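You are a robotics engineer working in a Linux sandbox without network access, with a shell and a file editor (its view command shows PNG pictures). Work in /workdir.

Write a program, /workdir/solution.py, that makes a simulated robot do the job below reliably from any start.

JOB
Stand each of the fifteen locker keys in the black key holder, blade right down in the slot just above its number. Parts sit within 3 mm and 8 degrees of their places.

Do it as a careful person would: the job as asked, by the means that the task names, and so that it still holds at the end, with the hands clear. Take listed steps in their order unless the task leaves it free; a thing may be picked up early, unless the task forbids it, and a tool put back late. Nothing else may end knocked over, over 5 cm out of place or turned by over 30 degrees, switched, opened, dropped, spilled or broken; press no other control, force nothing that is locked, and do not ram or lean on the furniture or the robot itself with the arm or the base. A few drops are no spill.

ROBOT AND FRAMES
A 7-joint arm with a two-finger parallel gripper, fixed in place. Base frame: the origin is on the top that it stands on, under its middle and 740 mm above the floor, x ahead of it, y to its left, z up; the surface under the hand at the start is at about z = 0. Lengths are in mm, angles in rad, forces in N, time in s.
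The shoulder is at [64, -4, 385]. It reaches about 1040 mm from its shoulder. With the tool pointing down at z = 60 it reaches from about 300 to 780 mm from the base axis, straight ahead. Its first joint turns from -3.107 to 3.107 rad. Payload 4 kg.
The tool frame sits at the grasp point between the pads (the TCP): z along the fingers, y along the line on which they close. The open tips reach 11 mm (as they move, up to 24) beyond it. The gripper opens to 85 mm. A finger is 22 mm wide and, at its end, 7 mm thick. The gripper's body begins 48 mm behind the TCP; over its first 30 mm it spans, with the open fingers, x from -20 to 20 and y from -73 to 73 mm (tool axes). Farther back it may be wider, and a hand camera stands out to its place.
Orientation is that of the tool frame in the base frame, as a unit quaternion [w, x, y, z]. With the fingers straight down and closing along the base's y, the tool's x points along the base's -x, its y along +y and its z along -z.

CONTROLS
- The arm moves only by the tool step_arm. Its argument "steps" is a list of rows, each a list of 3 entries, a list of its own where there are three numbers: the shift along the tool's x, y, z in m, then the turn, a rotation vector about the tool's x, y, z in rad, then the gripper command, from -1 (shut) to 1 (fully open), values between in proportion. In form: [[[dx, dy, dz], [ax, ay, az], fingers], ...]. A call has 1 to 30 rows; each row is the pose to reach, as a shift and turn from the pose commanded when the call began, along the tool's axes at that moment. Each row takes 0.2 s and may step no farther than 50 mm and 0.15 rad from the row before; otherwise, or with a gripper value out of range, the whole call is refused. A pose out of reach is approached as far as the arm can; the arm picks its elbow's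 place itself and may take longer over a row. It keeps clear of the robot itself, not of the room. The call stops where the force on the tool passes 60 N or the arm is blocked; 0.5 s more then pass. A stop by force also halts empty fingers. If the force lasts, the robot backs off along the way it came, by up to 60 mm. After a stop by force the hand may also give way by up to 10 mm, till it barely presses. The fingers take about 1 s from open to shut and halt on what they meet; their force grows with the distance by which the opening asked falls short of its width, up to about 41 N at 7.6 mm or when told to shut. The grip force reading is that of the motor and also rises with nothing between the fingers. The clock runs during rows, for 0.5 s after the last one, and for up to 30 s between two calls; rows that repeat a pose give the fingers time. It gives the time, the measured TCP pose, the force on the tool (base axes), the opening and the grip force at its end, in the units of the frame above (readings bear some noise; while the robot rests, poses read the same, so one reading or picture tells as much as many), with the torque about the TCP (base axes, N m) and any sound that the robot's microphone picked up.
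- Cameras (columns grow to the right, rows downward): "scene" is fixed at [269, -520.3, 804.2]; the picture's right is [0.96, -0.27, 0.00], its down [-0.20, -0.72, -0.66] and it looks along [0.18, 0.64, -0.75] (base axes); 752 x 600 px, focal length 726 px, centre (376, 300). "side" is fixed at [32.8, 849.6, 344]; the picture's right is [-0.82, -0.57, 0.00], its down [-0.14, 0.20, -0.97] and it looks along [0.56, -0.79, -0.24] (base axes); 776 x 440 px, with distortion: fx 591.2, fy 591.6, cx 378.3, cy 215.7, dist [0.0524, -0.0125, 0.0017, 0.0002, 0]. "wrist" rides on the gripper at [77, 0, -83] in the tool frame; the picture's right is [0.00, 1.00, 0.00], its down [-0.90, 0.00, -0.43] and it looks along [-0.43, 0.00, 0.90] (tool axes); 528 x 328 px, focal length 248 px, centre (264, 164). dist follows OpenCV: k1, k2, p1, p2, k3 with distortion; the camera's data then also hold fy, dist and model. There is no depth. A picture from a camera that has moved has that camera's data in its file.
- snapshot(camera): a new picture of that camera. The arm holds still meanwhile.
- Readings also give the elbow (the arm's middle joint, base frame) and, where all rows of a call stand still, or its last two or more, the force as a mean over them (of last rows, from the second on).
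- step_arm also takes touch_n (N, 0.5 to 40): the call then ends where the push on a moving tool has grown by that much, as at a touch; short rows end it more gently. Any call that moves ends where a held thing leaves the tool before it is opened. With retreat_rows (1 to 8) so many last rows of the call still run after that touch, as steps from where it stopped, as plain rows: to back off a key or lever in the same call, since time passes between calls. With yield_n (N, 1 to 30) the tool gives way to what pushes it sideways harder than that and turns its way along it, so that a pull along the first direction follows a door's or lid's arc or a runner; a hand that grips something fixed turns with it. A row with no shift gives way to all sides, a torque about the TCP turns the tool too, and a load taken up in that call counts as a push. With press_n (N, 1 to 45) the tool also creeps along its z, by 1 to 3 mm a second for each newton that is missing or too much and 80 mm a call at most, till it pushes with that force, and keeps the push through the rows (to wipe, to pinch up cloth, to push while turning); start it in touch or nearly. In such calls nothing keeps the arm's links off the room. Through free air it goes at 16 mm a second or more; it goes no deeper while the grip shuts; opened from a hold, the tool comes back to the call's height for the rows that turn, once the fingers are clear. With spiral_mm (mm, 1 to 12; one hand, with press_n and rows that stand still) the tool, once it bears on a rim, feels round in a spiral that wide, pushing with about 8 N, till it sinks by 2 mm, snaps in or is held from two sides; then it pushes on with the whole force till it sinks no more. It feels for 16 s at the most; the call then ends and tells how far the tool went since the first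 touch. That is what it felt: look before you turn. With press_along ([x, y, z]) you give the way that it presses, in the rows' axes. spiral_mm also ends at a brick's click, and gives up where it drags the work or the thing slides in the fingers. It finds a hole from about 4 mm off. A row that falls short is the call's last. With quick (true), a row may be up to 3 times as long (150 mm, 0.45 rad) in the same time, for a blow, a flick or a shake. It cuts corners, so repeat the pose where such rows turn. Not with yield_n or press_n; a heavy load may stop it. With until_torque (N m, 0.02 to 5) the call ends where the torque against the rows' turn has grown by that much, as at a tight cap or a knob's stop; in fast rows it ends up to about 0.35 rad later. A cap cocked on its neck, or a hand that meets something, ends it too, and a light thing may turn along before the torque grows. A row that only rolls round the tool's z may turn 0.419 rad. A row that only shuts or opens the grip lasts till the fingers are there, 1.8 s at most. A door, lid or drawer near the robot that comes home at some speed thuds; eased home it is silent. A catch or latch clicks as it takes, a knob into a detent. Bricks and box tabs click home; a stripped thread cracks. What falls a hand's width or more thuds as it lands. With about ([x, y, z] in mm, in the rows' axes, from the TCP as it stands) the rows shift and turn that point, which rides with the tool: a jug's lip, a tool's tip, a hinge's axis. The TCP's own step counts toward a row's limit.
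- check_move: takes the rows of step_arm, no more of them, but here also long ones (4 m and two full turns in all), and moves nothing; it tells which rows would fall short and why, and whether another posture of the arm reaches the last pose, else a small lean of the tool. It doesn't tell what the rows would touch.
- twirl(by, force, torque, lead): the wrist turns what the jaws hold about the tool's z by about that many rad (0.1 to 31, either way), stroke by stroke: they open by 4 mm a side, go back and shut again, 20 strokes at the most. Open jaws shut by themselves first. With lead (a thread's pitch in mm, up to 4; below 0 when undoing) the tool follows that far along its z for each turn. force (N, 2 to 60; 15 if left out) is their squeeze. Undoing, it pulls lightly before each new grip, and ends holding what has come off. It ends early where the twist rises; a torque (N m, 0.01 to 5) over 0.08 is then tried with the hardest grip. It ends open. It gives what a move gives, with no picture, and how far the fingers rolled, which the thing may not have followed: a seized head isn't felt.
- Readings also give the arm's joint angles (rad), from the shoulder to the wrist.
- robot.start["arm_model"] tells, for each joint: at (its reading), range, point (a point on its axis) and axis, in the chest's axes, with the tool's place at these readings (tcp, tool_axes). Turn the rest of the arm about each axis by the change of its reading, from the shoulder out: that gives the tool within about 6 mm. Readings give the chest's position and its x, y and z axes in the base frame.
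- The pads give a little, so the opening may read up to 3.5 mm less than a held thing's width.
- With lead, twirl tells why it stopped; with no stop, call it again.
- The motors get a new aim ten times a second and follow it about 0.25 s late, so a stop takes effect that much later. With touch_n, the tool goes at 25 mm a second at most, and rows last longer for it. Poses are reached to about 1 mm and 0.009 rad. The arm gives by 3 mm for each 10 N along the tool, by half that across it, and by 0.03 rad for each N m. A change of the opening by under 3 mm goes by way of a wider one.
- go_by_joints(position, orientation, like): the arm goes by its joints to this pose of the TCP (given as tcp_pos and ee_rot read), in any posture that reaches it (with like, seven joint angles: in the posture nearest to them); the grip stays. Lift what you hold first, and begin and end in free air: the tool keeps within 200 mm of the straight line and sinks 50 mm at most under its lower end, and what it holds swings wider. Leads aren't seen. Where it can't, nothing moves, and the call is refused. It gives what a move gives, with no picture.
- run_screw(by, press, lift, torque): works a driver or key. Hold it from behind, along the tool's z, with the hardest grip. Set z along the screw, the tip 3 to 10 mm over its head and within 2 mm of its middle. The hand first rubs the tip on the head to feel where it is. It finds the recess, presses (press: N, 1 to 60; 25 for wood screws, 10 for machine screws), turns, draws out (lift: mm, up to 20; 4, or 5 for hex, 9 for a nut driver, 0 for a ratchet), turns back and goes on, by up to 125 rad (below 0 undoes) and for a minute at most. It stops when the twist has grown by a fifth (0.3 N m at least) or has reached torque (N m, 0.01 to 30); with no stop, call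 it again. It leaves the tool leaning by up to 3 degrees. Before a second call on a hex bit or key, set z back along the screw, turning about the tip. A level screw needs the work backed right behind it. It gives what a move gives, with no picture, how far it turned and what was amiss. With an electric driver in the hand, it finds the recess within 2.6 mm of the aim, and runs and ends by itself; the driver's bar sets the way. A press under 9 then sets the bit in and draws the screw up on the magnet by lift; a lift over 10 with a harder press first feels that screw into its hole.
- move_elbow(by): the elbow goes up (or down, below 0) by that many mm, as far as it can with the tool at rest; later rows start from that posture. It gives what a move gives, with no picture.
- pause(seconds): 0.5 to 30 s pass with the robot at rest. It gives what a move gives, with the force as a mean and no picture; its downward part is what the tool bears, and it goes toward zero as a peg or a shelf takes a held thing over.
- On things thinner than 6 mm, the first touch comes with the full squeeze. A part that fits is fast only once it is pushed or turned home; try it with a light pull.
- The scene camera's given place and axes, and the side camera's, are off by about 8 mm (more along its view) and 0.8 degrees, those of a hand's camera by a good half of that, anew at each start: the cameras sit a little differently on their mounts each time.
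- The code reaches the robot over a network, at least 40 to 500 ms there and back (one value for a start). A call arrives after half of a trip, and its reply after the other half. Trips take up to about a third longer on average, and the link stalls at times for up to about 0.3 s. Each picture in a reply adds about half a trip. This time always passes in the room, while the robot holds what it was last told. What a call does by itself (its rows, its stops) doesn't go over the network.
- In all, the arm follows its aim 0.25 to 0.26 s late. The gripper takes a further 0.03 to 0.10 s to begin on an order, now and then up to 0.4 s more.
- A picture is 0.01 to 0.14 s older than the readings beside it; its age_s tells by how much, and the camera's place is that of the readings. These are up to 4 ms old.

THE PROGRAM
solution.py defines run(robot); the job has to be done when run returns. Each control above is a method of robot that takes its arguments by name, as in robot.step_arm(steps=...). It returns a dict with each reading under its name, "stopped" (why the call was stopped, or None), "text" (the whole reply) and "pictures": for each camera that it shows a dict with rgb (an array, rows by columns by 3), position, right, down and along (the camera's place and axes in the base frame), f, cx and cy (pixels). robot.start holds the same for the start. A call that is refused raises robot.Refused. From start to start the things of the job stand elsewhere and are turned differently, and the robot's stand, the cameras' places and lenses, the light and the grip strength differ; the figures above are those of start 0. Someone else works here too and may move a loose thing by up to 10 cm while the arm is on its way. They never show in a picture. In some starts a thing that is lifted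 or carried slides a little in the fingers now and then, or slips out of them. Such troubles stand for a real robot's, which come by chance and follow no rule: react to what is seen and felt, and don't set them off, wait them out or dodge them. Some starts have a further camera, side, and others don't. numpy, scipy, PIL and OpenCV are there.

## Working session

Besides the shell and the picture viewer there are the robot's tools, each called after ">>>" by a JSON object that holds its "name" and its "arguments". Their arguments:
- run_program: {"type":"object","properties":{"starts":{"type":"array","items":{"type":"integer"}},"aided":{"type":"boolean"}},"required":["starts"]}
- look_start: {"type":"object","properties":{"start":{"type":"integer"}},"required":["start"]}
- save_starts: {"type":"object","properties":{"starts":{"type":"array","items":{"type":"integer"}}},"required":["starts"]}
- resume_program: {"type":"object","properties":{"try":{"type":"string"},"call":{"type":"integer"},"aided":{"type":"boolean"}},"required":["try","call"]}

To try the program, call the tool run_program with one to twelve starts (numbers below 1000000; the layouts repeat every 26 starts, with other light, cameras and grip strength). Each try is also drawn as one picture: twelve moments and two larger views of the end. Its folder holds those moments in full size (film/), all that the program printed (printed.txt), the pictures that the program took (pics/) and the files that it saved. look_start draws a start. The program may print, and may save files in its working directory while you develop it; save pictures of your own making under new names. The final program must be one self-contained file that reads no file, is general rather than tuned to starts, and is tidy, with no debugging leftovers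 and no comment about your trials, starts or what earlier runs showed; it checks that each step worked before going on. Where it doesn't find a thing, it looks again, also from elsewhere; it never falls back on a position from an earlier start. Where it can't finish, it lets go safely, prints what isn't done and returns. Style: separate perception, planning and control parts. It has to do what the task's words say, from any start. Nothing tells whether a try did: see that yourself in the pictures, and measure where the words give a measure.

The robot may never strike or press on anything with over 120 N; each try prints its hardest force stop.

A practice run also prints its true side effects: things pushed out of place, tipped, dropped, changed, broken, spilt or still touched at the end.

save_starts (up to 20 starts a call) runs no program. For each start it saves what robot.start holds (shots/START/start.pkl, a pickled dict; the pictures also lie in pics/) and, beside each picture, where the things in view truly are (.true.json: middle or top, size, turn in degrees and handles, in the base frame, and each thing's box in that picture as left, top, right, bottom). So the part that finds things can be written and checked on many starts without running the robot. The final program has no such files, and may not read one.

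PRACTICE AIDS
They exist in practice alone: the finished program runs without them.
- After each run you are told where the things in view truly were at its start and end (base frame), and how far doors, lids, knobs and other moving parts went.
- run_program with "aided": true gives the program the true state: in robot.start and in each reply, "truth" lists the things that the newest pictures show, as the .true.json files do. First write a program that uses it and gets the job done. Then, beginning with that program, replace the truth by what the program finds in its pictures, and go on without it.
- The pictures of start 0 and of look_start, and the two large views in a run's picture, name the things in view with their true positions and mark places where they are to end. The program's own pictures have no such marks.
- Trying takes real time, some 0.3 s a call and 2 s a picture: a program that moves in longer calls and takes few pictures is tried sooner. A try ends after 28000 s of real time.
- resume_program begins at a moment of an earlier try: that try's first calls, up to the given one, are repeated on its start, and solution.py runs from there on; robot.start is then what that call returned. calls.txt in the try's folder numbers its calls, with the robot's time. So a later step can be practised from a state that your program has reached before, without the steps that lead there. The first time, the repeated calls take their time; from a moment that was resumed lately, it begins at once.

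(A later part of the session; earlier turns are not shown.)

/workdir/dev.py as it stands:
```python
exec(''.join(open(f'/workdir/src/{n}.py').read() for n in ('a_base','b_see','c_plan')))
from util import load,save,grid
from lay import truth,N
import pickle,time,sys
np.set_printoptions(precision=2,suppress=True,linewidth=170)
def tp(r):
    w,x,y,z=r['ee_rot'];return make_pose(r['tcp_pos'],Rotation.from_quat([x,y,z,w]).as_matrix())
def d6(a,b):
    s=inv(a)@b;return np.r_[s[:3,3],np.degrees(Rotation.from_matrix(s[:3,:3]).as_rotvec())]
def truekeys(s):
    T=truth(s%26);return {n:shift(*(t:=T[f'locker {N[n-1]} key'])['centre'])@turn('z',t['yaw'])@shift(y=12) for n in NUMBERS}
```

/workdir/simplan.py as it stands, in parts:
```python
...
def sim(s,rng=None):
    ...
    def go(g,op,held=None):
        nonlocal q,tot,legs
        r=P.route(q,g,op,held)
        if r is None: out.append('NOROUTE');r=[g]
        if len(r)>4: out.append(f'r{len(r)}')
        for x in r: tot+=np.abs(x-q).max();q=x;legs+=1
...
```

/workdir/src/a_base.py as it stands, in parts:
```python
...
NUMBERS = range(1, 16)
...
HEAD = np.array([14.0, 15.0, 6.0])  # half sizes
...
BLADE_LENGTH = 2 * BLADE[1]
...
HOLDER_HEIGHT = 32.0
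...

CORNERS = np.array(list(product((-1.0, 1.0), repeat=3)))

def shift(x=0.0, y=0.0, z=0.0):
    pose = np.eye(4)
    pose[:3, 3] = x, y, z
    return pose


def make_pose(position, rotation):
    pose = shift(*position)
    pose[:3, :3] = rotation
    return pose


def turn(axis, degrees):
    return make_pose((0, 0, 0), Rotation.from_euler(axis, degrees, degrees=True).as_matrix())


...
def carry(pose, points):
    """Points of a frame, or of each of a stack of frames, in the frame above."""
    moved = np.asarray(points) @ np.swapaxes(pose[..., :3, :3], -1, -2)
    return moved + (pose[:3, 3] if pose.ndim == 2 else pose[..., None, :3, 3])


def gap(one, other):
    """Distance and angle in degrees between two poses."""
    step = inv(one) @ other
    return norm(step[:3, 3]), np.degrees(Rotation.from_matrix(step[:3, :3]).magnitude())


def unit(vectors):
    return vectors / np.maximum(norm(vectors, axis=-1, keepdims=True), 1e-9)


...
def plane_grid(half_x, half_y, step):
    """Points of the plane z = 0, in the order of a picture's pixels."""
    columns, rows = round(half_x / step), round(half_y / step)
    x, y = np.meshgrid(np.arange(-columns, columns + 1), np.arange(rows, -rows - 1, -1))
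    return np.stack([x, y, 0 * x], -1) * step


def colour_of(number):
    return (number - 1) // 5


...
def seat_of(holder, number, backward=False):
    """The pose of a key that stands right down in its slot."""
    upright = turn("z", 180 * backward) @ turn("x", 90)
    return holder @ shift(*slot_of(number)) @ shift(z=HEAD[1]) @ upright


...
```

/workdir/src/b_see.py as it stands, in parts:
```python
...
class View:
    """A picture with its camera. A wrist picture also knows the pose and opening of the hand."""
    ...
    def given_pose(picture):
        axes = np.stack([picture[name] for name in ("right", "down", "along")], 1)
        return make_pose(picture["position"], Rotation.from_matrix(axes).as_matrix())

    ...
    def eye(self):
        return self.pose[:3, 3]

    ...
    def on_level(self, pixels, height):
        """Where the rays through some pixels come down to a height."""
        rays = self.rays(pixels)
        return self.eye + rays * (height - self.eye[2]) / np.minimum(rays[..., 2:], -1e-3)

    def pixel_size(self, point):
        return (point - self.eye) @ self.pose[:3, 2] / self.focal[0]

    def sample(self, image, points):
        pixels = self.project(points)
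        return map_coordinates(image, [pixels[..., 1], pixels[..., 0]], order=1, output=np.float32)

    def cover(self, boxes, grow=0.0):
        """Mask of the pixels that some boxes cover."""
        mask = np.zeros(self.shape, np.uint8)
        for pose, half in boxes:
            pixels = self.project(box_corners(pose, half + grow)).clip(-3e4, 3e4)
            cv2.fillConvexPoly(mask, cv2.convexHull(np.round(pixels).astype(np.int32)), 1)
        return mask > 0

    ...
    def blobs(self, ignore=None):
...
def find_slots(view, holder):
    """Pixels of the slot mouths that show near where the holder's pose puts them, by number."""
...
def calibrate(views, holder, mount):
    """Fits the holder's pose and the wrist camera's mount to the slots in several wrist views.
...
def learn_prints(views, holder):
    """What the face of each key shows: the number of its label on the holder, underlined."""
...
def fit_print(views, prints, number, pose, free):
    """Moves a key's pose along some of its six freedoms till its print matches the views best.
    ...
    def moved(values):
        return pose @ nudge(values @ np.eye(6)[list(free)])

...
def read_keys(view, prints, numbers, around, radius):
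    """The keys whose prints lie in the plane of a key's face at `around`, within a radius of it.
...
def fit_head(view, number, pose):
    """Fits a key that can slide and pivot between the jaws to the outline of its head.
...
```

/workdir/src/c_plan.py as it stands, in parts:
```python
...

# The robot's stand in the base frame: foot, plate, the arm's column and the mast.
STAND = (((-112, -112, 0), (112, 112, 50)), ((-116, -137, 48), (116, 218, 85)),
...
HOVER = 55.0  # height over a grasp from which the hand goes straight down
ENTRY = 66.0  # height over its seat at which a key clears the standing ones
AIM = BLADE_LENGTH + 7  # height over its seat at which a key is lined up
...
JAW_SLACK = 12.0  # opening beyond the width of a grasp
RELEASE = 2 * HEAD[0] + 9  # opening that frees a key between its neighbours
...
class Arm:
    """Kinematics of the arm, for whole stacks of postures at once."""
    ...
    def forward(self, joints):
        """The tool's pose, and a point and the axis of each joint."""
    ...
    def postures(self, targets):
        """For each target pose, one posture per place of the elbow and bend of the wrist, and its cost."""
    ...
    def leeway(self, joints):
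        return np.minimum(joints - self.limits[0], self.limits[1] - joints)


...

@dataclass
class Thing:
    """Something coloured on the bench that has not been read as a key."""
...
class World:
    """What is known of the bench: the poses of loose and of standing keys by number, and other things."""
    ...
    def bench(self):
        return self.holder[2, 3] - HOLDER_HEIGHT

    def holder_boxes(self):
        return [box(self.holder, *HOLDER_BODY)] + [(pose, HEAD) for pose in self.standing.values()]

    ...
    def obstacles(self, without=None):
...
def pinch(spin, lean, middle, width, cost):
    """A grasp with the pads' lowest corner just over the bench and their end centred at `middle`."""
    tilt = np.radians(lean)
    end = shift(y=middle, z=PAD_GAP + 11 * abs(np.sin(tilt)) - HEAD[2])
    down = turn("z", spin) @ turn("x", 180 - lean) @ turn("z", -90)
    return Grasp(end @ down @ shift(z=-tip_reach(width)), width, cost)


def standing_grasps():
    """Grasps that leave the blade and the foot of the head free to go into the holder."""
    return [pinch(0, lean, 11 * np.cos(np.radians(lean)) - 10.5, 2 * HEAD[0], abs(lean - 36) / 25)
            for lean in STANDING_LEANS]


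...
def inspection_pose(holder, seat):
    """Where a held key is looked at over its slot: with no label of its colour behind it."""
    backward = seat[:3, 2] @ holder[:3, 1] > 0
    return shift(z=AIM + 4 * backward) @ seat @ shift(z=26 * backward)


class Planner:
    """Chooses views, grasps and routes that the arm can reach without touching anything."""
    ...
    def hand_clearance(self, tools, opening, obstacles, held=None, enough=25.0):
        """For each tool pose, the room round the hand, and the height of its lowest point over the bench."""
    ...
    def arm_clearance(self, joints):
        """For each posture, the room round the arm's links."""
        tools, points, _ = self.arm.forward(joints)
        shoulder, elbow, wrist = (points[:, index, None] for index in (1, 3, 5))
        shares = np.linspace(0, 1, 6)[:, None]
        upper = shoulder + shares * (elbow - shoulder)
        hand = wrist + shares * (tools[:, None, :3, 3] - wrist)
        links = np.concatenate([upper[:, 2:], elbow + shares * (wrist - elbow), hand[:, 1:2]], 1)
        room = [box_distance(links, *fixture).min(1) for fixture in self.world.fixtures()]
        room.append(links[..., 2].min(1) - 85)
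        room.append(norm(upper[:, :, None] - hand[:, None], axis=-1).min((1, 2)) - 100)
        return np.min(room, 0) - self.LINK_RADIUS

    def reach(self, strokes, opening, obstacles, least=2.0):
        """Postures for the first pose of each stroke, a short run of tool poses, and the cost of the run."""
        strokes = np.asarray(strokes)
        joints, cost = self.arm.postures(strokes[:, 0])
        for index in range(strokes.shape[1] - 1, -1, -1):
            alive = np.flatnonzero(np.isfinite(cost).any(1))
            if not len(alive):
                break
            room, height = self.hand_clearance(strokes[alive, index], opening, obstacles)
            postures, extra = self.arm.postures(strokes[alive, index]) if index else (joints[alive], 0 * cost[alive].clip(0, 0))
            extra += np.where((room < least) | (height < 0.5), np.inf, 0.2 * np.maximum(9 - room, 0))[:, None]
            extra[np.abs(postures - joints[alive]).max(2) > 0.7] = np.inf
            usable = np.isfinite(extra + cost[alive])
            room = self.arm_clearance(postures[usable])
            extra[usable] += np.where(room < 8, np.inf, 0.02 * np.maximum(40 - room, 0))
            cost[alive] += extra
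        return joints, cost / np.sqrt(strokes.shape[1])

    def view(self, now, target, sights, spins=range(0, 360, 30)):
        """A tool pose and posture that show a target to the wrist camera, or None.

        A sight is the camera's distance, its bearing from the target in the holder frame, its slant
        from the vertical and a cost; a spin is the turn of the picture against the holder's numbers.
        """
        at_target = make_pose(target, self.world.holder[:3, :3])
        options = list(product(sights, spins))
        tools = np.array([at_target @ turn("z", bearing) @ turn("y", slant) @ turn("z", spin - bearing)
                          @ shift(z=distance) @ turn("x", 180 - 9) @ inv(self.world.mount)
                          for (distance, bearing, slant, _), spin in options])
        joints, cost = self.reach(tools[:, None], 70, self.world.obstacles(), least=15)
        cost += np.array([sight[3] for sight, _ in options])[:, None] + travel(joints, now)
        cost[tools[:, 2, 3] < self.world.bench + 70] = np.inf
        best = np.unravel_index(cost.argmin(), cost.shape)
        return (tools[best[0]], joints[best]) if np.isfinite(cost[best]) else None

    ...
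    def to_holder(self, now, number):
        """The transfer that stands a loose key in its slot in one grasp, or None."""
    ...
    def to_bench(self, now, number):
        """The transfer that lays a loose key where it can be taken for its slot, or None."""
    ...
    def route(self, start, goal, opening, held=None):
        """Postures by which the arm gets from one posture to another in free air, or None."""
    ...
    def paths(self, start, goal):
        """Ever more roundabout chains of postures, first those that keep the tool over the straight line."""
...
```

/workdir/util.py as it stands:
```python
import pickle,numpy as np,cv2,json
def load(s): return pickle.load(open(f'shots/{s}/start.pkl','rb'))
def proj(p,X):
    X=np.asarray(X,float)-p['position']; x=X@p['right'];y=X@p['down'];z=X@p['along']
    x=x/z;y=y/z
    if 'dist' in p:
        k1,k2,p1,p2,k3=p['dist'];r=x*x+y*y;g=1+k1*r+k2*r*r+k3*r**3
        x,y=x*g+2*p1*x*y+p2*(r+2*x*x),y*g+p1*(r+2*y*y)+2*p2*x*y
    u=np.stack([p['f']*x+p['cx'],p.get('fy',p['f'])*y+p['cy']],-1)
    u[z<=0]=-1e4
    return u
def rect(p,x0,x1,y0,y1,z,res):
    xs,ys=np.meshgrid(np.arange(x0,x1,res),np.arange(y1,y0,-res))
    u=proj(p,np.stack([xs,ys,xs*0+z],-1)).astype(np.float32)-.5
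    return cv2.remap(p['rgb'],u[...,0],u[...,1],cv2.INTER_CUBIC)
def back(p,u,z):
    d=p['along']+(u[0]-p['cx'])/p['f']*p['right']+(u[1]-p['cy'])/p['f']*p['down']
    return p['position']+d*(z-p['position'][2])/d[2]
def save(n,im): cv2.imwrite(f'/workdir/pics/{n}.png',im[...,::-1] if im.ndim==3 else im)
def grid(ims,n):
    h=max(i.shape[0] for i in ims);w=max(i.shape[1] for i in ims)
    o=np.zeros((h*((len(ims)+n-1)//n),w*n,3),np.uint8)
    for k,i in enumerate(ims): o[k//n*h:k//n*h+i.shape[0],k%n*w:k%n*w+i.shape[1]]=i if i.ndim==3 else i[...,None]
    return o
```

View /workdir/pics/a.png

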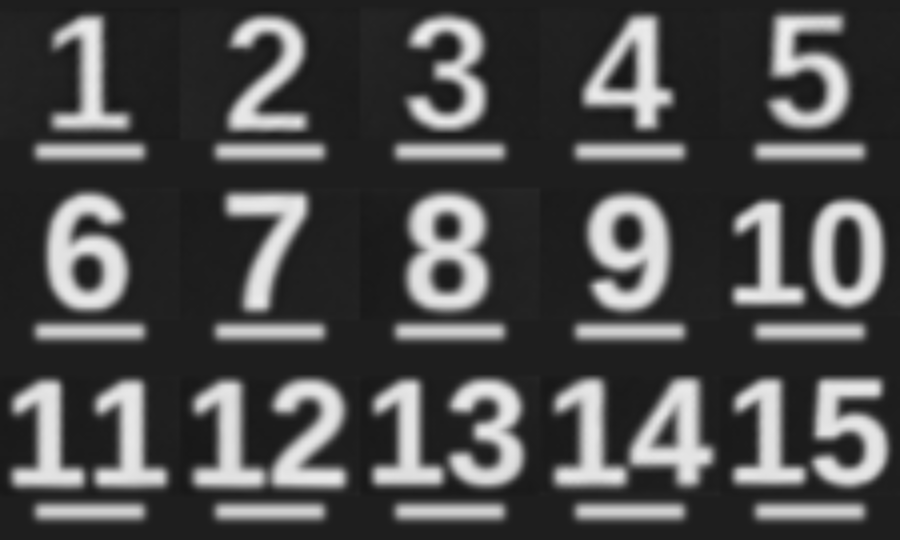

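```bash
cd /workdir && cat > t.py <<'E'
from dev import *
H=pickle.load(open('holders.pkl','rb'))
s=12;d=load(s);arm=Arm(d);q=np.array(d['joint angles'])
w=World(H[s],inv(tp(d))@View.given_pose(d['pictures']['wrist']));P=Planner(arm,w)
print(arm.limits, carry(inv(H[s]),arm.shoulder))
for n in (1,2,3,6,8):
  for back in (0,1):
    for lean in (36,40,44,47):
        g=pinch(0, lean, 11 * np.cos(np.radians(lean)) - 10.5, 28,0)
        seat=seat_of(w.holder,n,back);T=np.array([p@g.tool for p in (shift(z=ENTRY)@seat,inspection_pose(w.holder,seat),seat)])
        J,c=arm.postures(T);i=np.isfinite(c).sum(0).argmax()
        print(n,back,lean,c[:,i],J[:,i,3],J[:,i,5],P.arm_clearance(J[:,i]),P.hand_clearance(T,37,w.obstacles())[0],carry(inv(H[s]),arm.forward(J[:,i])[1][:,5])[:,1])
E
python3 t.py; ls runs/003_start12 runs/003_start12/*
```

```text
[[-3.05 -2.2  -3.05  0.03 -3.05 -2.04 -3.05]
 [ 3.05  2.2   3.05  2.53  3.05  2.04  3.05]] [-230.91 -285.21  352.9 ]
1 0 36 [inf inf inf] [2.8  2.73 2.66] [1.59 1.62 1.63] [-43.47 -26.46  -9.43] [25.   25.    4.98] [-214.37 -214.37 -214.37]
1 0 40 [inf inf inf] [2.8  2.74 2.68] [1.5  1.56 1.59] [-44.7  -30.17 -15.01] [25.   25.    5.03] [-200.7 -200.7 -200.7]
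1 0 44 [inf inf inf] [2.79 2.74 2.69] [1.38 1.47 1.51] [-41.21 -30.58 -17.57] [25.   25.    5.07] [-185.76 -185.76 -185.76]
1 0 47 [inf inf inf] [2.77 2.74 2.69] [1.26 1.37 1.43] [-36.86 -28.68 -17.41] [25.  25.   5.1] [-173.76 -173.76 -173.76]
1 1 36 [1.84 2.15 1.38] [1.09 0.92 1.03] [-1.77 -1.83 -1.71] [ -0.24 -26.25  -0.24] [25.   25.    4.98] [327.24 353.25 327.24]
1 1 40 [1.32 1.58 1.01] [1.17 1.01 1.12] [-1.68 -1.73 -1.61] [ 13.47 -12.53  13.47] [25.   25.    5.03] [313.53 339.53 313.53]
1 1 44 [1.09 1.09 1.  ] [1.25 1.1  1.21] [-1.59 -1.63 -1.51] [28.46  2.46 28.46] [25.   25.    5.07] [298.54 324.54 298.54]
1 1 47 [1.09 1.1  0.99] [1.3  1.17 1.27] [-1.52 -1.55 -1.43] [31.94 14.5  37.66] [25.  25.   5.1] [286.5 312.5 286.5]
2 0 36 [inf inf inf] [2.65 2.6  2.54] [1.28 1.33 1.36] [-6.83  5.87 19.83] [25.   25.    4.98] [-214.28 -214.28 -214.28]
2 0 40 [inf inf inf] [2.65 2.61 2.56] [1.2  1.26 1.3 ] [-7.53  2.9  15.19] [25.   25.    5.03] [-200.59 -200.6  -200.6 ]
2 0 44 [inf inf inf] [2.64 2.61 2.57] [1.09 1.18 1.23] [-5.54  2.59 13.08] [25.   25.    5.07] [-185.63 -185.64 -185.64]
2 0 47 [inf inf inf] [2.63 2.6  2.57] [1.01 1.1  1.16] [-2.35  4.1  13.22] [25.  25.   5.1] [-173.62 -173.63 -173.63]
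2 1 36 [2.39 2.74 2.12] [1.02 0.84 0.96] [1.77 1.84 1.71] [ -0.21 -26.21  -0.22] [25.   25.    4.98] [327.21 353.21 327.22]
2 1 40 [1.86 2.16 1.72] [1.11 0.95 1.05] [1.68 1.73 1.61] [ 13.5 -12.5  13.5] [25.   25.    5.03] [313.5 339.5 313.5]
2 1 44 [1.63 1.63 1.73] [1.19 1.04 1.15] [1.59 1.63 1.51] [28.5   2.5  28.49] [25.   25.    5.07] [298.5  324.5  298.51]
2 1 47 [1.63 1.64 1.74] [1.25 1.11 1.21] [1.52 1.56 1.43] [33.95 14.54 39.34] [25.  25.   5.1] [286.46 312.46 286.47]
3 0 36 [ inf  inf 1.69] [2.5  2.46 2.41] [1.1  1.15 1.17] [30.81 40.   44.9 ] [25.   25.    4.98] [-214.21 -215.2  -215.19]
3 0 40 [ inf  inf 1.78] [2.5  2.47 2.43] [1.02 1.07 1.11] [30.25 35.01 39.32] [25.   25.    5.03] [-200.51 -201.48 -201.48]
3 0 44 [ inf  inf 1.82] [2.49 2.46 2.43] [0.76 0.83 0.88] [30.86 37.74 41.71] [25.   25.    5.07] [-186.32 -186.48 -186.47]
3 0 47 [ inf  inf 1.81] [2.48 2.46 2.43] [0.69 0.76 0.82] [33.13 35.24 38.47] [25.  25.   5.1] [-174.45 -174.44 -174.43]
3 1 36 [2.2  2.58 1.98] [0.93 0.73 0.86] [1.82 1.89 1.76] [ -0.21 -26.21  -0.21] [25.   25.    4.98] [327.21 353.21 327.21]
3 1 40 [1.67 2.   1.39] [1.01 0.84 0.96] [1.72 1.78 1.66] [ 13.51 -12.49  13.51] [25.   25.    5.03] [313.49 339.49 313.49]
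3 1 44 [1.21 1.41 1.33] [1.1  0.95 1.06] [1.63 1.68 1.55] [28.5  2.5 28.5] [25.   25.    5.07] [298.5 324.5 298.5]
3 1 47 [1.21 1.22 1.34] [1.16 1.02 1.13] [1.56 1.6  1.48] [31.28 14.54 37.  ] [25.  25.   5.1] [286.46 312.46 286.46]
6 0 36 [inf inf inf] [2.85 2.77 2.7 ] [1.43 1.44 1.44] [-61.25 -37.65 -19.23] [25.   25.    4.98] [-270.26 -270.26 -270.26]
6 0 40 [inf inf inf] [2.88 2.81 2.74] [1.44 1.47 1.48] [-69.4  -47.61 -28.74] [25.   25.    5.03] [-256.58 -256.57 -256.57]
6 0 44 [inf inf inf] [2.89 2.83 2.77] [1.41 1.47 1.49] [-72.51 -54.54 -35.63] [25.   25.    5.07] [-241.62 -241.62 -241.62]
6 0 47 [inf inf inf] [2.88 2.84 2.78] [1.35 1.44 1.48] [-71.15 -56.63 -38.79] [25.  25.   5.1] [-229.61 -229.62 -229.62]
6 1 36 [1.   1.01 0.9 ] [1.35 1.21 1.3 ] [-1.61 -1.64 -1.53] [34.14 29.76 41.02] [25.   25.    4.98] [271.24 297.24 271.24]
6 1 40 [0.99 1.   0.88] [1.42 1.29 1.37] [-1.53 -1.55 -1.44] [31.38 36.67 37.78] [25.   25.    5.03] [257.53 283.53 257.53]
6 1 44 [0.98 0.99 0.85] [1.49 1.37 1.45] [-1.44 -1.46 -1.35] [29.02 33.56 34.52] [25.   25.    5.07] [242.54 268.54 242.53]
6 1 47 [0.96 0.97 0.81] [1.54 1.42 1.51] [-1.38 -1.4  -1.28] [27.52 31.48 32.32] [25.  25.   5.1] [230.5 256.5 230.5]
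8 0 36 [ inf  inf 1.92] [2.53 2.49 2.43] [0.65 0.68 0.7 ] [21.52 32.39 46.48] [25.   25.    4.98] [-270.78 -270.8  -271.18]
8 0 40 [inf inf inf] [2.54 2.51 2.46] [0.98 1.02 1.05] [20.05 28.95 39.42] [25.   25.    5.03] [-256.47 -256.47 -257.47]
8 0 44 [inf inf inf] [2.55 2.52 2.48] [0.91 0.96 0.99] [18.91 25.96 35.  ] [25.   25.    5.07] [-241.49 -241.5  -242.48]
8 0 47 [inf inf inf] [2.54 2.52 2.49] [0.85 0.9  0.95] [19.4  25.08 33.21] [25.  25.   5.1] [-229.46 -229.47 -229.48]
8 1 36 [1.35 1.58 1.48] [1.21 1.06 1.15] [1.64 1.68 1.57] [33.42 29.79 39.66] [25.   25.    4.98] [271.21 297.21 271.21]
8 1 40 [1.34 1.34 1.49] [1.28 1.15 1.23] [1.55 1.59 1.48] [30.61 36.03 36.78] [25.   25.    5.03] [257.49 283.49 257.5 ]
8 1 44 [1.33 1.34 1.48] [1.35 1.23 1.31] [1.47 1.5  1.38] [28.22 32.82 33.56] [25.   25.    5.07] [242.5 268.5 242.5]
8 1 47 [1.3  1.34 1.47] [1.4  1.28 1.37] [1.4  1.43 1.31] [26.71 30.7  31.32] [25.  25.   5.1] [230.46 256.46 230.46]
runs/003_start12:
pics

runs/003_start12/pics:
000_scene.json
000_scene.png
000_side.json
000_side.png
000_wrist.json
000_wrist.png
```

View /workdir/shots/12/pics/000_scene.png

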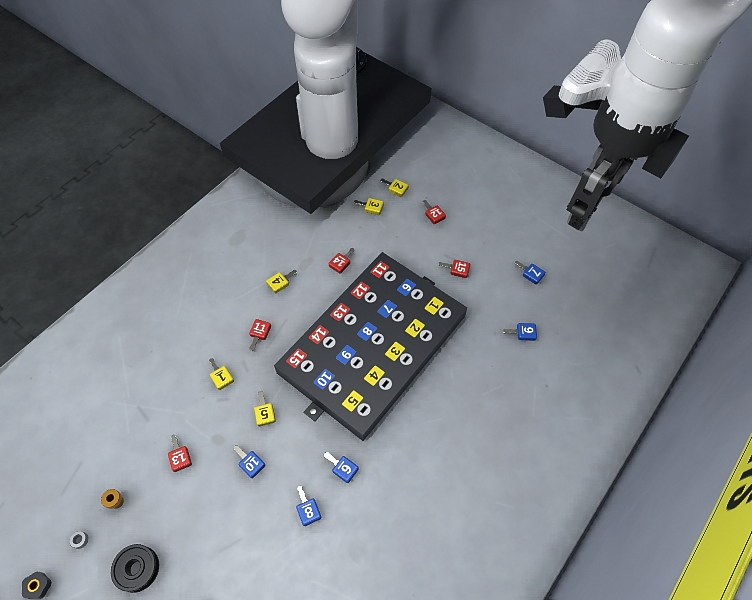

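```bash
cd /workdir && df -h . | tail -1 && python3 - <<'E'
import re
p='src/c_plan.py';s=open(p).read()
s=s.replace("return shift(z=AIM + 4 * backward) @ seat @ shift(z=26 * backward)","return shift(z=AIM + 5 * backward) @ seat @ shift(z=-41 * backward)")
s=s.replace("""        joints, cost = self.arm.postures(strokes[:, 0])
        for index in range(strokes.shape[1] - 1, -1, -1):""","""        joints, first_cost = self.arm.postures(strokes[:, 0])
        cost = np.where(np.isfinite(first_cost), 0.0, np.inf)
        for index in range(strokes.shape[1] - 1, -1, -1):""")
s=s.replace("(joints[alive], 0 * cost[alive].clip(0, 0))","(joints[alive], first_cost[alive])")
open(p,'w').write(s)
s=open('simplan.py').read()
s=s.replace("if r is None: out.append('NOROUTE');r=[g]","if r is None: out.append('NOROUTE');r=[g];print('NR',q,g,[carry(inv(w.holder),arm.forward(x)[0][:3,3]) for x in (q,g)],held is not None);pickle.dump((s,q,g,op,held,w.loose,w.standing),open(f'nr{s}.pkl','wb'))")
open('simplan.py','w').write(s)
E
python3 simplan.py '[12,2,4,9,13]' > o1 & python3 simplan.py '[14,17,18,23,24]' >o2; wait; cat o1 o2 | grep -E '^(NR|12)'
```

```text
/dev/vda        252G  1.6G   80G   2% /
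12 ok [] 5s travel 77 legs 116 1:s-0l40B/12 r6 2:s-0l44B/10 3:s-0l44B/10 4:s-0l36/6 r5 5:s-0l32/5 6:s-0l40B/12 r6 r6 7*:s180l-16/11 7:s-0l40B/9 r6 8*:s180l-8/11 8:s-0l40B/10 9:s-0l28/7 10:s-0l32/6 r6 r6 11*:s180l16/11 11:s-0l40B/9 12:s-0l44B/9 r6 13*:s180l0/11 13:s-0l40B/10 14:s-0l32/7 15:s-0l32/5
NR [ 0.34  0.89  0.    2.02 -0.43  0.76 -0.18] [ 0.88  1.09  0.23  1.71 -1.87 -0.86  0.47] [array([ 100.01, -220.96,   50.17]), array([-104.  ,   34.83,   92.35])] True
NR [ 0.7   1.04  0.    1.73 -1.75 -0.96  0.46] [ 1.36  1.06  0.82  2.07 -2.29  0.48 -1.55] [array([-0.  , 35.11, 93.29]), array([ -66.27, -201.14,   50.17])] False
NR [ 0.18  0.89  0.    2.   -0.41  0.78 -0.19] [ 0.88  1.14  0.23  1.52 -1.99 -0.91  0.64] [array([ 155.39, -169.01,   50.17]), array([-104.  ,   34.83,   92.35])] True
NR [ 0.8   1.06 -0.24  1.7  -1.84 -1.22  0.39] [-0.27  1.03  0.51  1.78 -0.55  1.16  0.3 ] [array([-52.  , -76.89,  93.29]), array([331.54,  32.47,  49.89])] False
NR [ 0.96  1.1   0.49  1.53 -0.09  1.12  0.69] [ 0.97  1.1   0.23  1.53 -2.14 -0.91  0.71] [array([  59.39, -167.01,   49.89]), array([-104.  ,  -76.89,   93.29])] True
NR [ 0.87  1.05  0.24  1.72 -1.93 -0.8   0.54] [-0.17  1.05  0.51  1.62 -0.38  1.16  0.43] [array([-52.  , -20.89,  93.29]), array([330.96,  32.15,  50.17])] False
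NR [-0.27  1.15 -0.    1.22 -0.89  0.82 -1.18] [ 0.88  1.01  0.24  1.91 -1.78 -0.76  0.33] [array([  1.87, 173.18,  49.89]), array([ 52.  , -20.89,  93.29])] True
NR [-2.08  1.19  0.23  1.13 -0.25  1.48  0.03] [-0.61  1.06  0.5   1.9  -1.84 -0.53  0.4 ] [array([326.1 ,  88.88,  49.89]), array([  0.  , -20.89,  93.29])] True
NR [-1.87  1.15  0.23  1.23 -1.06  1.01 -1.  ] [-0.61  1.04  0.5   2.07 -1.56 -0.51  0.09] [array([ 31.87, 173.18,  49.89]), array([ 52.  , -20.89,  93.29])] True
NR [ 0.22  1.26 -0.    0.88 -0.35  0.48 -2.57] [ 0.94  0.95 -0.26  1.89 -1.19 -0.51 -2.39] [array([-243.57,  144.25,   47.25]), array([ -92.77, -354.36,   47.25])] True
NR [-0.04  0.94  0.26  1.76 -0.45  0.99 -0.  ] [ 0.77  1.1   0.22  2.19 -1.32 -0.91 -0.21] [array([193.78, -44.81,  50.33]), array([104.  ,  34.67,  91.31])] True
```

```bash
cd /workdir && cat > t.py <<'E'
from dev import *
H=pickle.load(open('holders.pkl','rb'))
for f in (2,4,23):
    s,q,g,op,held,lo,st=pickle.load(open(f'nr{f}.pkl','rb'));d=load(s);arm=Arm(d)
    w=World(H[s],inv(tp(d))@View.given_pose(d['pictures']['wrist']),lo,st);P=Planner(arm,w)
    for k,path in enumerate(P.paths(q,g)):
        J=np.concatenate([np.linspace(a,b,12) for a,b in zip(path,path[1:])])
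        room,h=P.hand_clearance(arm.forward(J)[0],op,w.obstacles(),held);a=P.arm_clearance(J)
        print(k,len(path),room[[0,-1]],room.min(),h[[0,-1]],h.min(),a[[0,-1]],a.min(),arm.leeway(J).min())
        if k>12:break
E
python3 t.py
```

```text
0 4 [25. 25.] 5.780167998314802 [55. 74.] 36.599476712330755 [31.01 21.41] 18.62429392471286 0.26428477016359064
1 7 [25. 25.] 6.622914073966939 [55. 74.] 38.62291407396694 [31.01 21.41] 18.447256346418186 0.22733330097387094
2 4 [25. 25.] 25.0 [55. 74.] 54.590774766409886 [31.01 21.41] 18.45343928940045 0.2687087899924756
3 7 [25. 25.] 25.0 [55. 74.] 54.99962869992243 [31.01 21.41] 18.58199286848547 0.23149716943816445
4 4 [25. 25.] 25.0 [55. 74.] 54.99962869992243 [31.01 21.41] 18.57136834193733 0.28937390987741374
5 7 [25. 25.] 25.0 [55. 74.] 54.99962869992243 [31.01 21.41] 18.596777462328518 0.235640292394371
6 4 [25. 25.] 25.0 [55. 74.] 54.99962869992243 [31.01 21.41] 18.56053687414557 0.3443948524232203
7 7 [25. 25.] 25.0 [55. 74.] 54.99962869992243 [31.01 21.41] 18.577557580673215 0.29299573869706164
8 4 [25. 25.] 25.0 [55. 74.] 54.99962869992243 [31.01 21.41] 18.46649610746286 0.48501553661969377
9 7 [25. 25.] 25.0 [55. 74.] 54.99962869992243 [31.01 21.41] 18.611419626330147 0.4382765551165897
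10 5 [25. 25.] 25.0 [55. 74.] 54.99962869992243 [31.01 21.41] 18.64358249722035 0.5111802179749967
11 5 [25. 25.] 25.0 [55. 74.] 54.57439867475364 [31.01 21.41] 18.645892245903127 0.5111802179749967
12 5 [25. 25.] 25.0 [55. 74.] 54.99962869992243 [31.01 21.41] 18.652786821161897 0.5111802179749967
13 5 [25. 25.] 25.0 [55. 74.] 54.99962869992243 [31.01 21.41] 18.645355092939525 0.5111802179749967
0 4 [25. 25.] 22.66790053980851 [103.19  57.3 ] 32.35198938073184 [20.9  36.67] 18.717429910418588 0.4644231504740217
1 7 [25. 25.] 25.0 [103.19  57.3 ] 43.16953082631318 [20.9  36.67] 18.690903562647506 0.4644231504740217
2 4 [25. 25.] 25.0 [103.19  57.3 ] 38.71448018520323 [20.9  36.67] 18.676739686828824 0.4644231504740217
3 7 [25. 25.] 25.0 [103.19  57.3 ] 57.30222743580293 [20.9  36.67] 18.721959069297966 0.4644231504740217
4 4 [25. 25.] 25.0 [103.19  57.3 ] 46.69337021319531 [20.9  36.67] 18.953801126151617 0.4644231504740217
5 7 [25. 25.] 25.0 [103.19  57.3 ] 57.30222743580293 [20.9  36.67] 19.564399321995836 0.4644231504740217
6 4 [25. 25.] 25.0 [103.19  57.3 ] 53.4637592558377 [20.9  36.67] 19.374743145879336 0.4644231504740217
7 7 [25. 25.] 25.0 [103.19  57.3 ] 56.40751250741708 [20.9  36.67] 19.709479810325305 0.4644231504740217
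8 4 [25. 25.] 25.0 [103.19  57.3 ] 56.88673533426096 [20.9  36.67] 19.753761592242796 0.4644231504740217
9 7 [25. 25.] 25.0 [103.19  57.3 ] 57.30222743580293 [20.9  36.67] 19.832737837348958 0.4644231504740217
10 5 [25. 25.] 25.0 [103.19  57.3 ] 57.30222743580293 [20.9  36.67] 19.710099873489355 0.4644231504740217
11 5 [25. 25.] 25.0 [103.19  57.3 ] 57.30222743580293 [20.9  36.67] 19.48822722242322 0.4644231504740217
12 5 [25. 25.] 25.0 [103.19  57.3 ] 57.30222743580293 [20.9  36.67] 19.743837351106677 0.4644231504740217
13 5 [25. 25.] 25.0 [103.19  57.3 ] 57.30222743580293 [20.9  36.67] 19.708168343163038 0.4644231504740217
0 3 [25. 25.] 4.7441687227864975 [55. 55.] 33.54453639727476 [47.75 19.5 ] 18.79712181070883 0.48413896015214686
1 6 [25. 25.] 14.052131071102181 [55. 55.] 44.18407743835391 [47.75 19.5 ] 18.671491824205503 0.48413896015214686
2 3 [25. 25.] 23.774041953037035 [55. 55.] 51.324064717955864 [47.75 19.5 ] 18.702105483546987 0.48413896015214686
3 6 [25. 25.] 25.0 [55. 55.] 54.99999981486441 [47.75 19.5 ] 18.846712259869122 0.48413896015214686
4 3 [25. 25.] 25.0 [55. 55.] 54.99999981486441 [47.75 19.5 ] 18.608972733759614 0.48413896015214686
5 6 [25. 25.] 25.0 [55. 55.] 54.99999981486441 [47.75 19.5 ] 19.39736623719851 0.48413896015214686
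6 3 [25. 25.] 25.0 [55. 55.] 54.99999981486441 [47.75 19.5 ] 18.61772113010136 0.48413896015214686
7 6 [25. 25.] 25.0 [55. 55.] 54.99999981486441 [47.75 19.5 ] 19.47431747079139 0.45583629401130077
8 3 [25. 25.] 25.0 [55. 55.] 54.99999981486441 [47.75 19.5 ] 18.91712668582629 0.48413896015214686
9 6 [25. 25.] 25.0 [55. 55.] 54.99999981486441 [47.75 19.5 ] 19.334842536801986 0.3864507842983098
10 5 [25. 25.] 25.0 [55. 55.] 54.99999981486441 [47.75 19.5 ] 19.499058632645855 0.48413896015214686
11 5 [25. 25.] 25.0 [55. 55.] 54.99999981486441 [47.75 19.5 ] 19.455718761492122 0.48413896015214686
12 5 [25. 25.] 25.0 [55. 55.] 54.99999981486441 [47.75 19.5 ] 19.461732804712327 0.48413896015214686
13 5 [25. 25.] 25.0 [55. 55.] 54.99999981486441 [47.75 19.5 ] 19.45788923059648 0.48413896015214686
```

```bash
cd /workdir && rm nr*.pkl && sed -i 's/upper\[:, 2:\], elbow/upper[:, 3:], elbow/' src/c_plan.py && cat > src/d_control.py <<'E'

# ======================================================================================
# Control
# ======================================================================================


class Trouble(Exception):
    """A step did not work."""


class Hand:
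    """The robot's controls, with its latest readings."""

    def __init__(self, robot):
        self.robot, self.grip, self.held_width = robot, 1.0, None
        self.note(robot.start)

    def note(self, reply):
        """Keeps the readings of a reply and tells whether its call was stopped."""
        w, x, y, z = reply["ee_rot"]
        self.tool = make_pose(reply["tcp_pos"], Rotation.from_quat([x, y, z, w]).as_matrix())
        self.joints, self.opening = np.array(reply["joint angles"]), reply["gripper_width"]
        return bool(reply["stopped"])

    @property
    def holds(self):
        return self.held_width is not None and self.opening > self.held_width - 6

    def move(self, target, touch=8.0, pace=12.0):
        """Goes straight to a pose and tells whether something stopped the hand on the way."""
        step = inv(self.tool) @ target
        rotation = Rotation.from_matrix(step[:3, :3]).as_rotvec()
        count = int(np.clip(np.ceil(max(norm(step[:3, 3]) / pace, norm(rotation) / 0.06)), 1, 29))
        rows = [[(share * step[:3, 3] / 1000).tolist(), (share * rotation).tolist(), self.grip]
                for share in np.minimum(np.arange(1, count + 2) / count, 1)]
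        return self.note(self.robot.step_arm(steps=rows, **({"touch_n": touch} if touch else {})))

    def settle(self, target):
        """Goes to a pose, and again if it was not met closely."""
        for _ in range(3):
            if self.move(target):
                raise Trouble("the hand met something")
            distance, angle = gap(self.tool, target)
            if distance < 0.6 and angle < 0.5:
                return

    def rise(self, height):
        self.move(shift(z=height) @ self.tool, touch=None)

    def go(self, pose, joints):
        """Goes by the joints to a posture and tells whether the arm was stopped."""
        x, y, z, w = Rotation.from_matrix(pose[:3, :3]).as_quat().tolist()
        return self.note(self.robot.go_by_joints(position=pose[:3, 3].tolist(), orientation=[w, x, y, z],
                                                 like=joints.tolist()))

    def set_jaws(self, opening):
        self.grip, self.held_width = float(np.clip(opening / 42.5 - 1, -1, 1)), None
        self.note(self.robot.step_arm(steps=[[[0, 0, 0], [0, 0, 0], self.grip]] * 2))

    def close_on(self, width):
        self.set_jaws(0)
        self.held_width = width
        return self.holds and self.opening < width + 2.5

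    def picture(self, camera):
        return self.robot.snapshot(camera=camera)["pictures"][camera]

    def look(self, mount):
        self.note(self.robot.pause(seconds=0.5))
        return View(self.picture("wrist"), self.tool, mount, self.opening)


# ======================================================================================
# The job
# ======================================================================================

def sights(distances, slants, bearings=range(0, 360, 30)):
    """Ways for the wrist camera to see a place, the first distance and slant being the best."""
    return [(distance, bearing, slant, abs(distance - distances[0]) / 60 + abs(slant - slants[0]) / 15)
            for distance, slant in product(distances, slants) for bearing in (bearings if slant else (0,))]


class Job:
    def __init__(self, robot):
        self.start, self.hand, self.arm = robot.start, Hand(robot), Arm(robot.start)
        self.failures = (Trouble, robot.Refused)
        self.fixed_cameras = [camera for camera in ("scene", "side") if camera in robot.start["pictures"]]
        self.world = self.planner = self.prints = self.held = None
        self.offsets = {}

    # Getting about

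    def go_to(self, goal):
        """Brings the arm through free air to a posture."""
        hand = self.hand
        legs = self.planner.route(hand.joints, goal, hand.opening, self.held)
        if legs is None:
            raise Trouble("there is no free way for the arm")
        for joints in legs:
            if hand.go(self.arm.forward(joints)[0], joints):
                raise Trouble("the arm was stopped on its way")
            self.check_hold()

    def check_hold(self):
        if self.held is not None and not self.hand.holds:
            raise Trouble("the key slipped out of the fingers")

    def look(self):
        return self.hand.look(self.world.mount)

    def look_at(self, target, ways, spins=range(0, 360, 30)):
        """The wrist camera's view of a place, or None where the arm cannot show it."""
        joints = self.planner.view(self.hand.joints, target, ways, spins)
        if joints is None:
            return None
        self.go_to(joints)
        return self.look()

    # Finding the holder

    def find_holder(self):
        """The holder's rough pose from any camera, if need be with the hand turned about."""
        pictures = self.start["pictures"]
        for attempt in range(8):
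            for camera in (*self.fixed_cameras, "wrist"):
                holder = find_holder(View(self.hand.picture(camera) if attempt else pictures[camera]))
                if holder is not None:
                    return holder
            self.hand.move(shift(z=15) @ self.hand.tool @ turn("z", 40 * np.sign(self.start["joint angles"][6])))
        raise Trouble("the key holder was not found")

    def measure_holder(self):
        """Looks at the holder from several sides to fix its pose, the camera's mount and the prints."""
        given_mount = inv(self.hand.tool) @ View.given_pose(self.start["pictures"]["wrist"])
        world = self.world = World(self.find_holder(), given_mount)
        self.planner = Planner(self.arm, world)
        tour = [(sights((300, 260, 340), (0, 12, 24)), range(0, 360, 30))]
        tour += [(sights((200, 230), (30, 20, 10), range(bearing - 30, bearing + 31, 30)), range(spin - 30, spin + 31, 30))
                 for bearing, spin in ((270, 0), (0, 90), (90, 180), (180, 270))]
        tour += [(sights((190, 220), (0, 12, 24)), (0, 180))]
        views = []
        for ways, spins in tour * 2:
            view = self.look_at(world.holder[:3, 3], ways, spins) or self.look_at(world.holder[:3, 3], ways)
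            if view is None:
                continue
            views.append(view)
            if len(find_slots(view, world.holder)) < 8 and (seen := find_holder(view)) is not None:
                world.holder = seen
            if len(views) >= len(tour):
                world.holder, world.mount, agreeing = calibrate(views, world.holder, given_mount)
                self.prints = learn_prints(views, world.holder)
                if agreeing >= 5 and len(self.prints) == len(NUMBERS):
                    return views
        raise Trouble("the key holder could not be measured")

    # Finding the keys

    def missing(self):
        return [number for number in NUMBERS if number not in self.world.loose and number not in self.world.standing]

    def hints(self):
        """Coloured things that the fixed cameras see on the bench."""
        things = []
        for camera in self.fixed_cameras[:1]:
            view = View(self.hand.picture(camera))
            if camera not in self.offsets and (seen := find_holder(View(self.start["pictures"][camera]))) is not None:
                self.offsets[camera] = self.world.holder @ inv(seen)
            view.pose = self.offsets.get(camera, np.eye(4)) @ view.pose
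            things += coloured_things(view, self.world)
        return things

    def inspect(self, place, distances=(190, 230, 270)):
        view = self.look_at(place, sights(distances, (0, 15, 30, 42)))
        if view is not None:
            update_world(self.world, view, self.prints)

    def search(self, wanted):
        """Looks for lost keys: where something of their colour shows, then all over the workplace."""
        def colours():
            return {colour_of(number) for number in self.missing() if number in wanted}

        if not colours():
            return
        world, visited, hints = self.world, [], self.hints()
        sweep = list(carry(world.holder, [(x, y, -HOLDER_HEIGHT) for x, y in SWEEP]))
        while colours():
            places = [thing.place for thing in world.things + hints
                      if thing.colour in colours() and not world.explains(thing, 25)
                      and all(norm(thing.place - place) > 30 for place in visited)]
            if places and len(visited) < 30:
                visited.append(min(places, key=lambda place: norm(place - world.holder[:3, 3])))
                self.inspect(visited[-1])
            elif sweep:
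                self.inspect(sweep.pop(0), (280, 320, 240))
            else:
                return

    # Handling a key

    def plan(self, number):
        joints = self.hand.joints
        transfer = self.planner.to_holder(joints, number) or self.planner.to_bench(joints, number)
        if transfer is None:
            raise Trouble("the hand cannot get at the key")
        return transfer

    def approach(self, number):
        """Hovers over a key, following it if it has been moved. Returns the transfer for it."""
        world = self.world
        for _ in range(5):
            self.search([number])
            if number not in world.loose:
                break
            expected, transfer = world.loose[number], self.plan(number)
            self.hand.set_jaws(transfer.grasp.width + JAW_SLACK)
            self.go_to(transfer.take_joints)
            view = self.look()
            pose = refind_key(view, self.prints, number, expected)
            del world.loose[number]
            update_world(world, view, self.prints)
            if pose is not None:
                world.loose[number] = pose
                return transfer
        raise Trouble("the key was not found")

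    def take(self, number, grasp):
        hand, pose = self.hand, self.world.loose[number]
        hand.move(shift(z=20) @ pose @ grasp.tool)
        hand.settle(pose @ grasp.tool)
        tool = hand.tool
        if not hand.close_on(grasp.width):
            raise Trouble("the fingers did not close on the key")
        del self.world.loose[number]
        self.held = centred(inv(tool) @ pose, grasp)
        hand.rise(HOVER)
        self.check_hold()

    def line_up(self, number, pose):
        """Brings the held key to a pose, going by how it is seen to sit in the fingers."""
        for _ in range(4):
            self.hand.settle(pose @ inv(self.held))
            self.check_hold()
            view = self.look()
            seen = fit_head(view, number, view.tool @ self.held)
            if seen is None:
                raise Trouble("the key does not show in the fingers")
            self.held = inv(view.tool) @ seen
            distance, angle = gap(seen, pose)
            if distance < 3 and angle < 5:
                return
        raise Trouble("the key does not keep still in the fingers")

    def stand(self, number, seat):
        hand = self.hand
        for _ in range(4):
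            self.line_up(number, inspection_pose(self.world.holder, seat))
            hand.settle(shift(z=BLADE_LENGTH + 4) @ seat @ inv(self.held))
            hand.move(shift(z=-2) @ seat @ inv(self.held), touch=5.0, pace=3.0)
            self.check_hold()
            if (hand.tool @ self.held)[2, 3] - seat[2, 3] < 2:
                break
            hand.move(shift(z=AIM) @ seat @ inv(self.held), touch=None)
        else:
            raise Trouble("the key does not go into its slot")
        self.let_go(RELEASE, ENTRY)
        self.world.standing[number] = seat

    def lay(self, number, pose):
        self.hand.move(shift(z=10) @ pose @ inv(self.held), touch=5.0)
        self.hand.move(shift(z=0.3) @ pose @ inv(self.held), touch=4.0, pace=3.0)
        self.let_go(self.hand.opening + JAW_SLACK, HOVER)
        self.world.loose[number] = pose

    def let_go(self, opening, height):
        self.held = None
        self.hand.set_jaws(opening)
        self.hand.rise(height)

    def put_away(self, number):
        """Brings a key to its slot, by way of the bench if need be."""
        for _ in range(4):
            transfer = self.approach(number)
            self.take(number, transfer.grasp)
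            self.go_to(transfer.goal_joints)
            if transfer.into_holder:
                return self.stand(number, transfer.goal)
            self.lay(number, transfer.goal)
        raise Trouble("the key could not be laid ready")

    def recover(self, number):
        self.let_go(45, 40)
        self.world.loose.pop(number, None)

    def work(self):
        for view in self.measure_holder():
            update_world(self.world, view, self.prints)
        self.search(NUMBERS)
        for number in [*NUMBERS] * 3:
            if number not in self.world.standing:
                try:
                    self.put_away(number)
                except self.failures as failure:
                    print(f"Key {number}: {failure}")
                    self.recover(number)
        for bearing in (270, 90):
            self.look_at(self.world.holder[:3, 3], sights((230,), (45, 35), (bearing,)))


def run(robot):
    Job(robot).work()
E
python3 - <<'E'
p='src/c_plan.py';s=open(p).read()
i=s.index('@dataclass\nclass Thing');j=s.index('@dataclass\nclass Grasp')
world=s[i:j];s=s[:i]+s[j:]
i=s.index("# The robot's stand");j=s.index('HOVER =')
room=s[i:j];s=s[:i]+s[j:]
s=s.replace("return (tools[best[0]], joints[best]) if","return joints[best] if").replace("A tool pose and posture that show a","A posture that shows a")
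open(p,'w').write(s)
world=world.replace("""    def holder_boxes(self):""",'''    def explains(self, thing, tolerance):
        return any(colour_of(number) == thing.colour and norm(pose[:2, 3] - thing.place[:2]) < tolerance
                   for number, pose in self.loose.items())

    def holder_boxes(self):''')
room=room.rstrip('\n')+"\nSWEEP = ((0, -10), (0, -250), (280, -200), (280, 100), (0, 220), (-280, 150), (-280, -150))\n\n"
p='src/a_base.py';s=open(p).read()
s=s.replace("CORNERS = np",room+"CORNERS = np",1)+"\n\n"+world.rstrip('\n')+'\n'
open(p,'w').write(s)
open('src/b_see.py','a').write('''

def refind_key(view, prints, number, pose):
    """The exact pose of a key that still lies about where it was, or None."""
    score, found = fit_print([view], prints, number, pose, (0, 1, 5))
    distance, angle = gap(pose, found)
    return found if score > 0.8 and distance < 4 and angle < 6 else None


def coloured_things(view, world):
    """All that shows on the bench in the colour and about the size of a key."""
    things = []
    for blob in view.blobs(ignore=view.cover(world.holder_boxes(), 1.5)):
        place = view.on_level(blob.middle, world.bench + HEAD[2] + 1)
        x, y, _ = carry(inv(world.holder), place)
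        if 130 < blob.area * view.pixel_size(place) ** 2 < 4000 and abs(x) < 520 and -450 < y < 390:
            things.append(Thing(blob.colour, place))
    return things


def update_world(world, view, prints):
    """Brings the loose keys and other things up to date with a wrist view."""
    free = view.unhidden * ~view.cover(world.holder_boxes(), 3)

    def in_sight(place):
        return view.pixel_size(place) < 1.5 and view.sample(free, place + plane_grid(16, 16, 8)).min() > 0.99

    def legible(place):
        return view.pixel_size(place) / unit(view.eye - place)[2] < 1.9

    things = [thing for thing in coloured_things(view, world) if view.pixel_size(thing.place) < 1.7]
    for number, pose in list(world.loose.items()):
        if in_sight(pose[:3, 3]) and not any(thing.colour == colour_of(number) and norm(thing.place - pose[:3, 3]) < 15
                                             for thing in things):
            del world.loose[number]
    for thing in things:
        if legible(thing.place):
            numbers = [number for number in NUMBERS if colour_of(number) == thing.colour]
            keys = read_keys(view, prints, numbers, shift(*thing.place[:2], world.bench + HEAD[2]), 9)
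            world.loose.update({number: pose for number, pose in keys.items() if number not in world.standing})
    things = [thing for thing in things if in_sight(thing.place)] + [thing for thing in world.things if not in_sight(thing.place)]
    world.things = [thing for thing in things if not world.explains(thing, 20)]
''')
p='src/c_plan.py';s=open(p).read()
s=s.replace('''def standing_grasps():''','''def centred(held, grasp):
    """A key's pose in the tool frame once the jaws have drawn it square and to their middle."""
    offset = held[:3, 3] - inv(grasp.tool)[:3, 3]
    return shift(offset[0], 0, offset[2]) @ inv(grasp.tool)


def standing_grasps():''')
open(p,'w').write(s)
E
cat > src/z_debug.py <<'E'


# ---- development logging ----
import pickle, time, traceback
np.set_printoptions(precision=2, suppress=True, linewidth=200)
_LOG = []
_J = []
def _d6(a, b):
    s = inv(a) @ b
    return np.r_[s[:3, 3], np.degrees(Rotation.from_matrix(s[:3, :3]).as_rotvec())]
class _Robot:
    def __init__(s, r): s.r = r; s.start = r.start; s.Refused = r.Refused; s.n = 0
    def __getattr__(s, name):
        def call(**k):
            s.n += 1
            try: x = getattr(s.r, name)(**k)
            except s.Refused as e: print(s.n, name, 'REFUSED', e); raise
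            if name == 'snapshot':
                j = _J[0]
                _LOG.append(dict(n=s.n, cam=k['camera'], pic=dict(x['pictures'][k['camera']]), tool=j.hand.tool, opening=j.hand.opening, held=j.held, world=pickle.loads(pickle.dumps({**vars(j.world), 'things': [vars(t) for t in j.world.things]})) if j.world else None, truth=x.get('truth')))
                print(f'  [{s.n}] pic{len(_LOG) - 1}', k['camera'])
            elif name != 'pause':
                e = f"dq {np.abs(np.array(k['like']) - x['joint angles']).max():.2f}" if 'like' in k else ''
                print(f"  [{s.n}] {name[:4]} t{x['time']} p{np.array(x['tcp_pos'])} f{np.array(x['ft_force'])} w{x['gripper_width']} {e}", 'STOP ' + str(x['stopped']) if x['stopped'] else '', *[l for l in x['text'].split('\n') if 'sound' in l or 'heard' in l])
            return x
        return call
def _wrap(owner, name, show):
    f = owner[name] if isinstance(owner, dict) else getattr(owner, name)
    def g(*a, **k):
        r = f(*a, **k); print(name, show(r, *a, **k)); return r
    if isinstance(owner, dict): owner[name] = g
    else: setattr(owner, name, g)
_G = globals()
_wrap(_G, 'fit_head', lambda r, v, n, p, *a, **k: (n, None if r is None else _d6(p, r)))
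_wrap(_G, 'refind_key', lambda r, v, pr, n, p: (n, None if r is None else _d6(p, r), round(fit_print([v], pr, n, p, (0, 1, 5))[0], 2)))
_wrap(_G, 'calibrate', lambda r, v, h, m: (r[0][:3, 3], _d6(m, r[1]), r[2], len(v)))
_wrap(_G, 'update_world', lambda r, w, *a: (sorted(w.loose), [(t.colour, carry(inv(w.holder), t.place).round().tolist()) for t in w.things]))
_wrap(Job, 'plan', lambda t, j, n: f"KEY {n} {'holder' if t.into_holder else 'bench'} w{t.grasp.width} spin{np.degrees(np.arctan2(t.grasp.tool[1,1],t.grasp.tool[0,1])):.0f} lean{np.degrees(np.arcsin(-t.grasp.tool[2,0])):.0f} cost{t.cost:.1f} at{carry(inv(j.world.holder), j.world.loose[n][:3,3])}")
_init = Job.__init__
def _i(s, r): _J.append(s); _init(s, r)
Job.__init__ = _i
_run = run
def run(robot):
    t = time.time()
    try: _run(_Robot(robot))
    except Exception: print('CRASH', traceback.format_exc())
    print('real', time.time() - t, 'cpu', time.process_time())
    pickle.dump(dict(log=_LOG, prints=_J[0].prints), open('log.pkl', 'wb'))
E
cat > build.sh <<'E'
#!/bin/sh
cd /workdir
cat src/a_base.py src/b_see.py src/c_plan.py src/d_control.py > solution.py
[ "$1" = final ] || cat src/z_debug.py $1 >> solution.py
python3 -c "import solution" && rm -rf __pycache__
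E
chmod +x build.sh; ./build.sh
```

```text
(no output)
```

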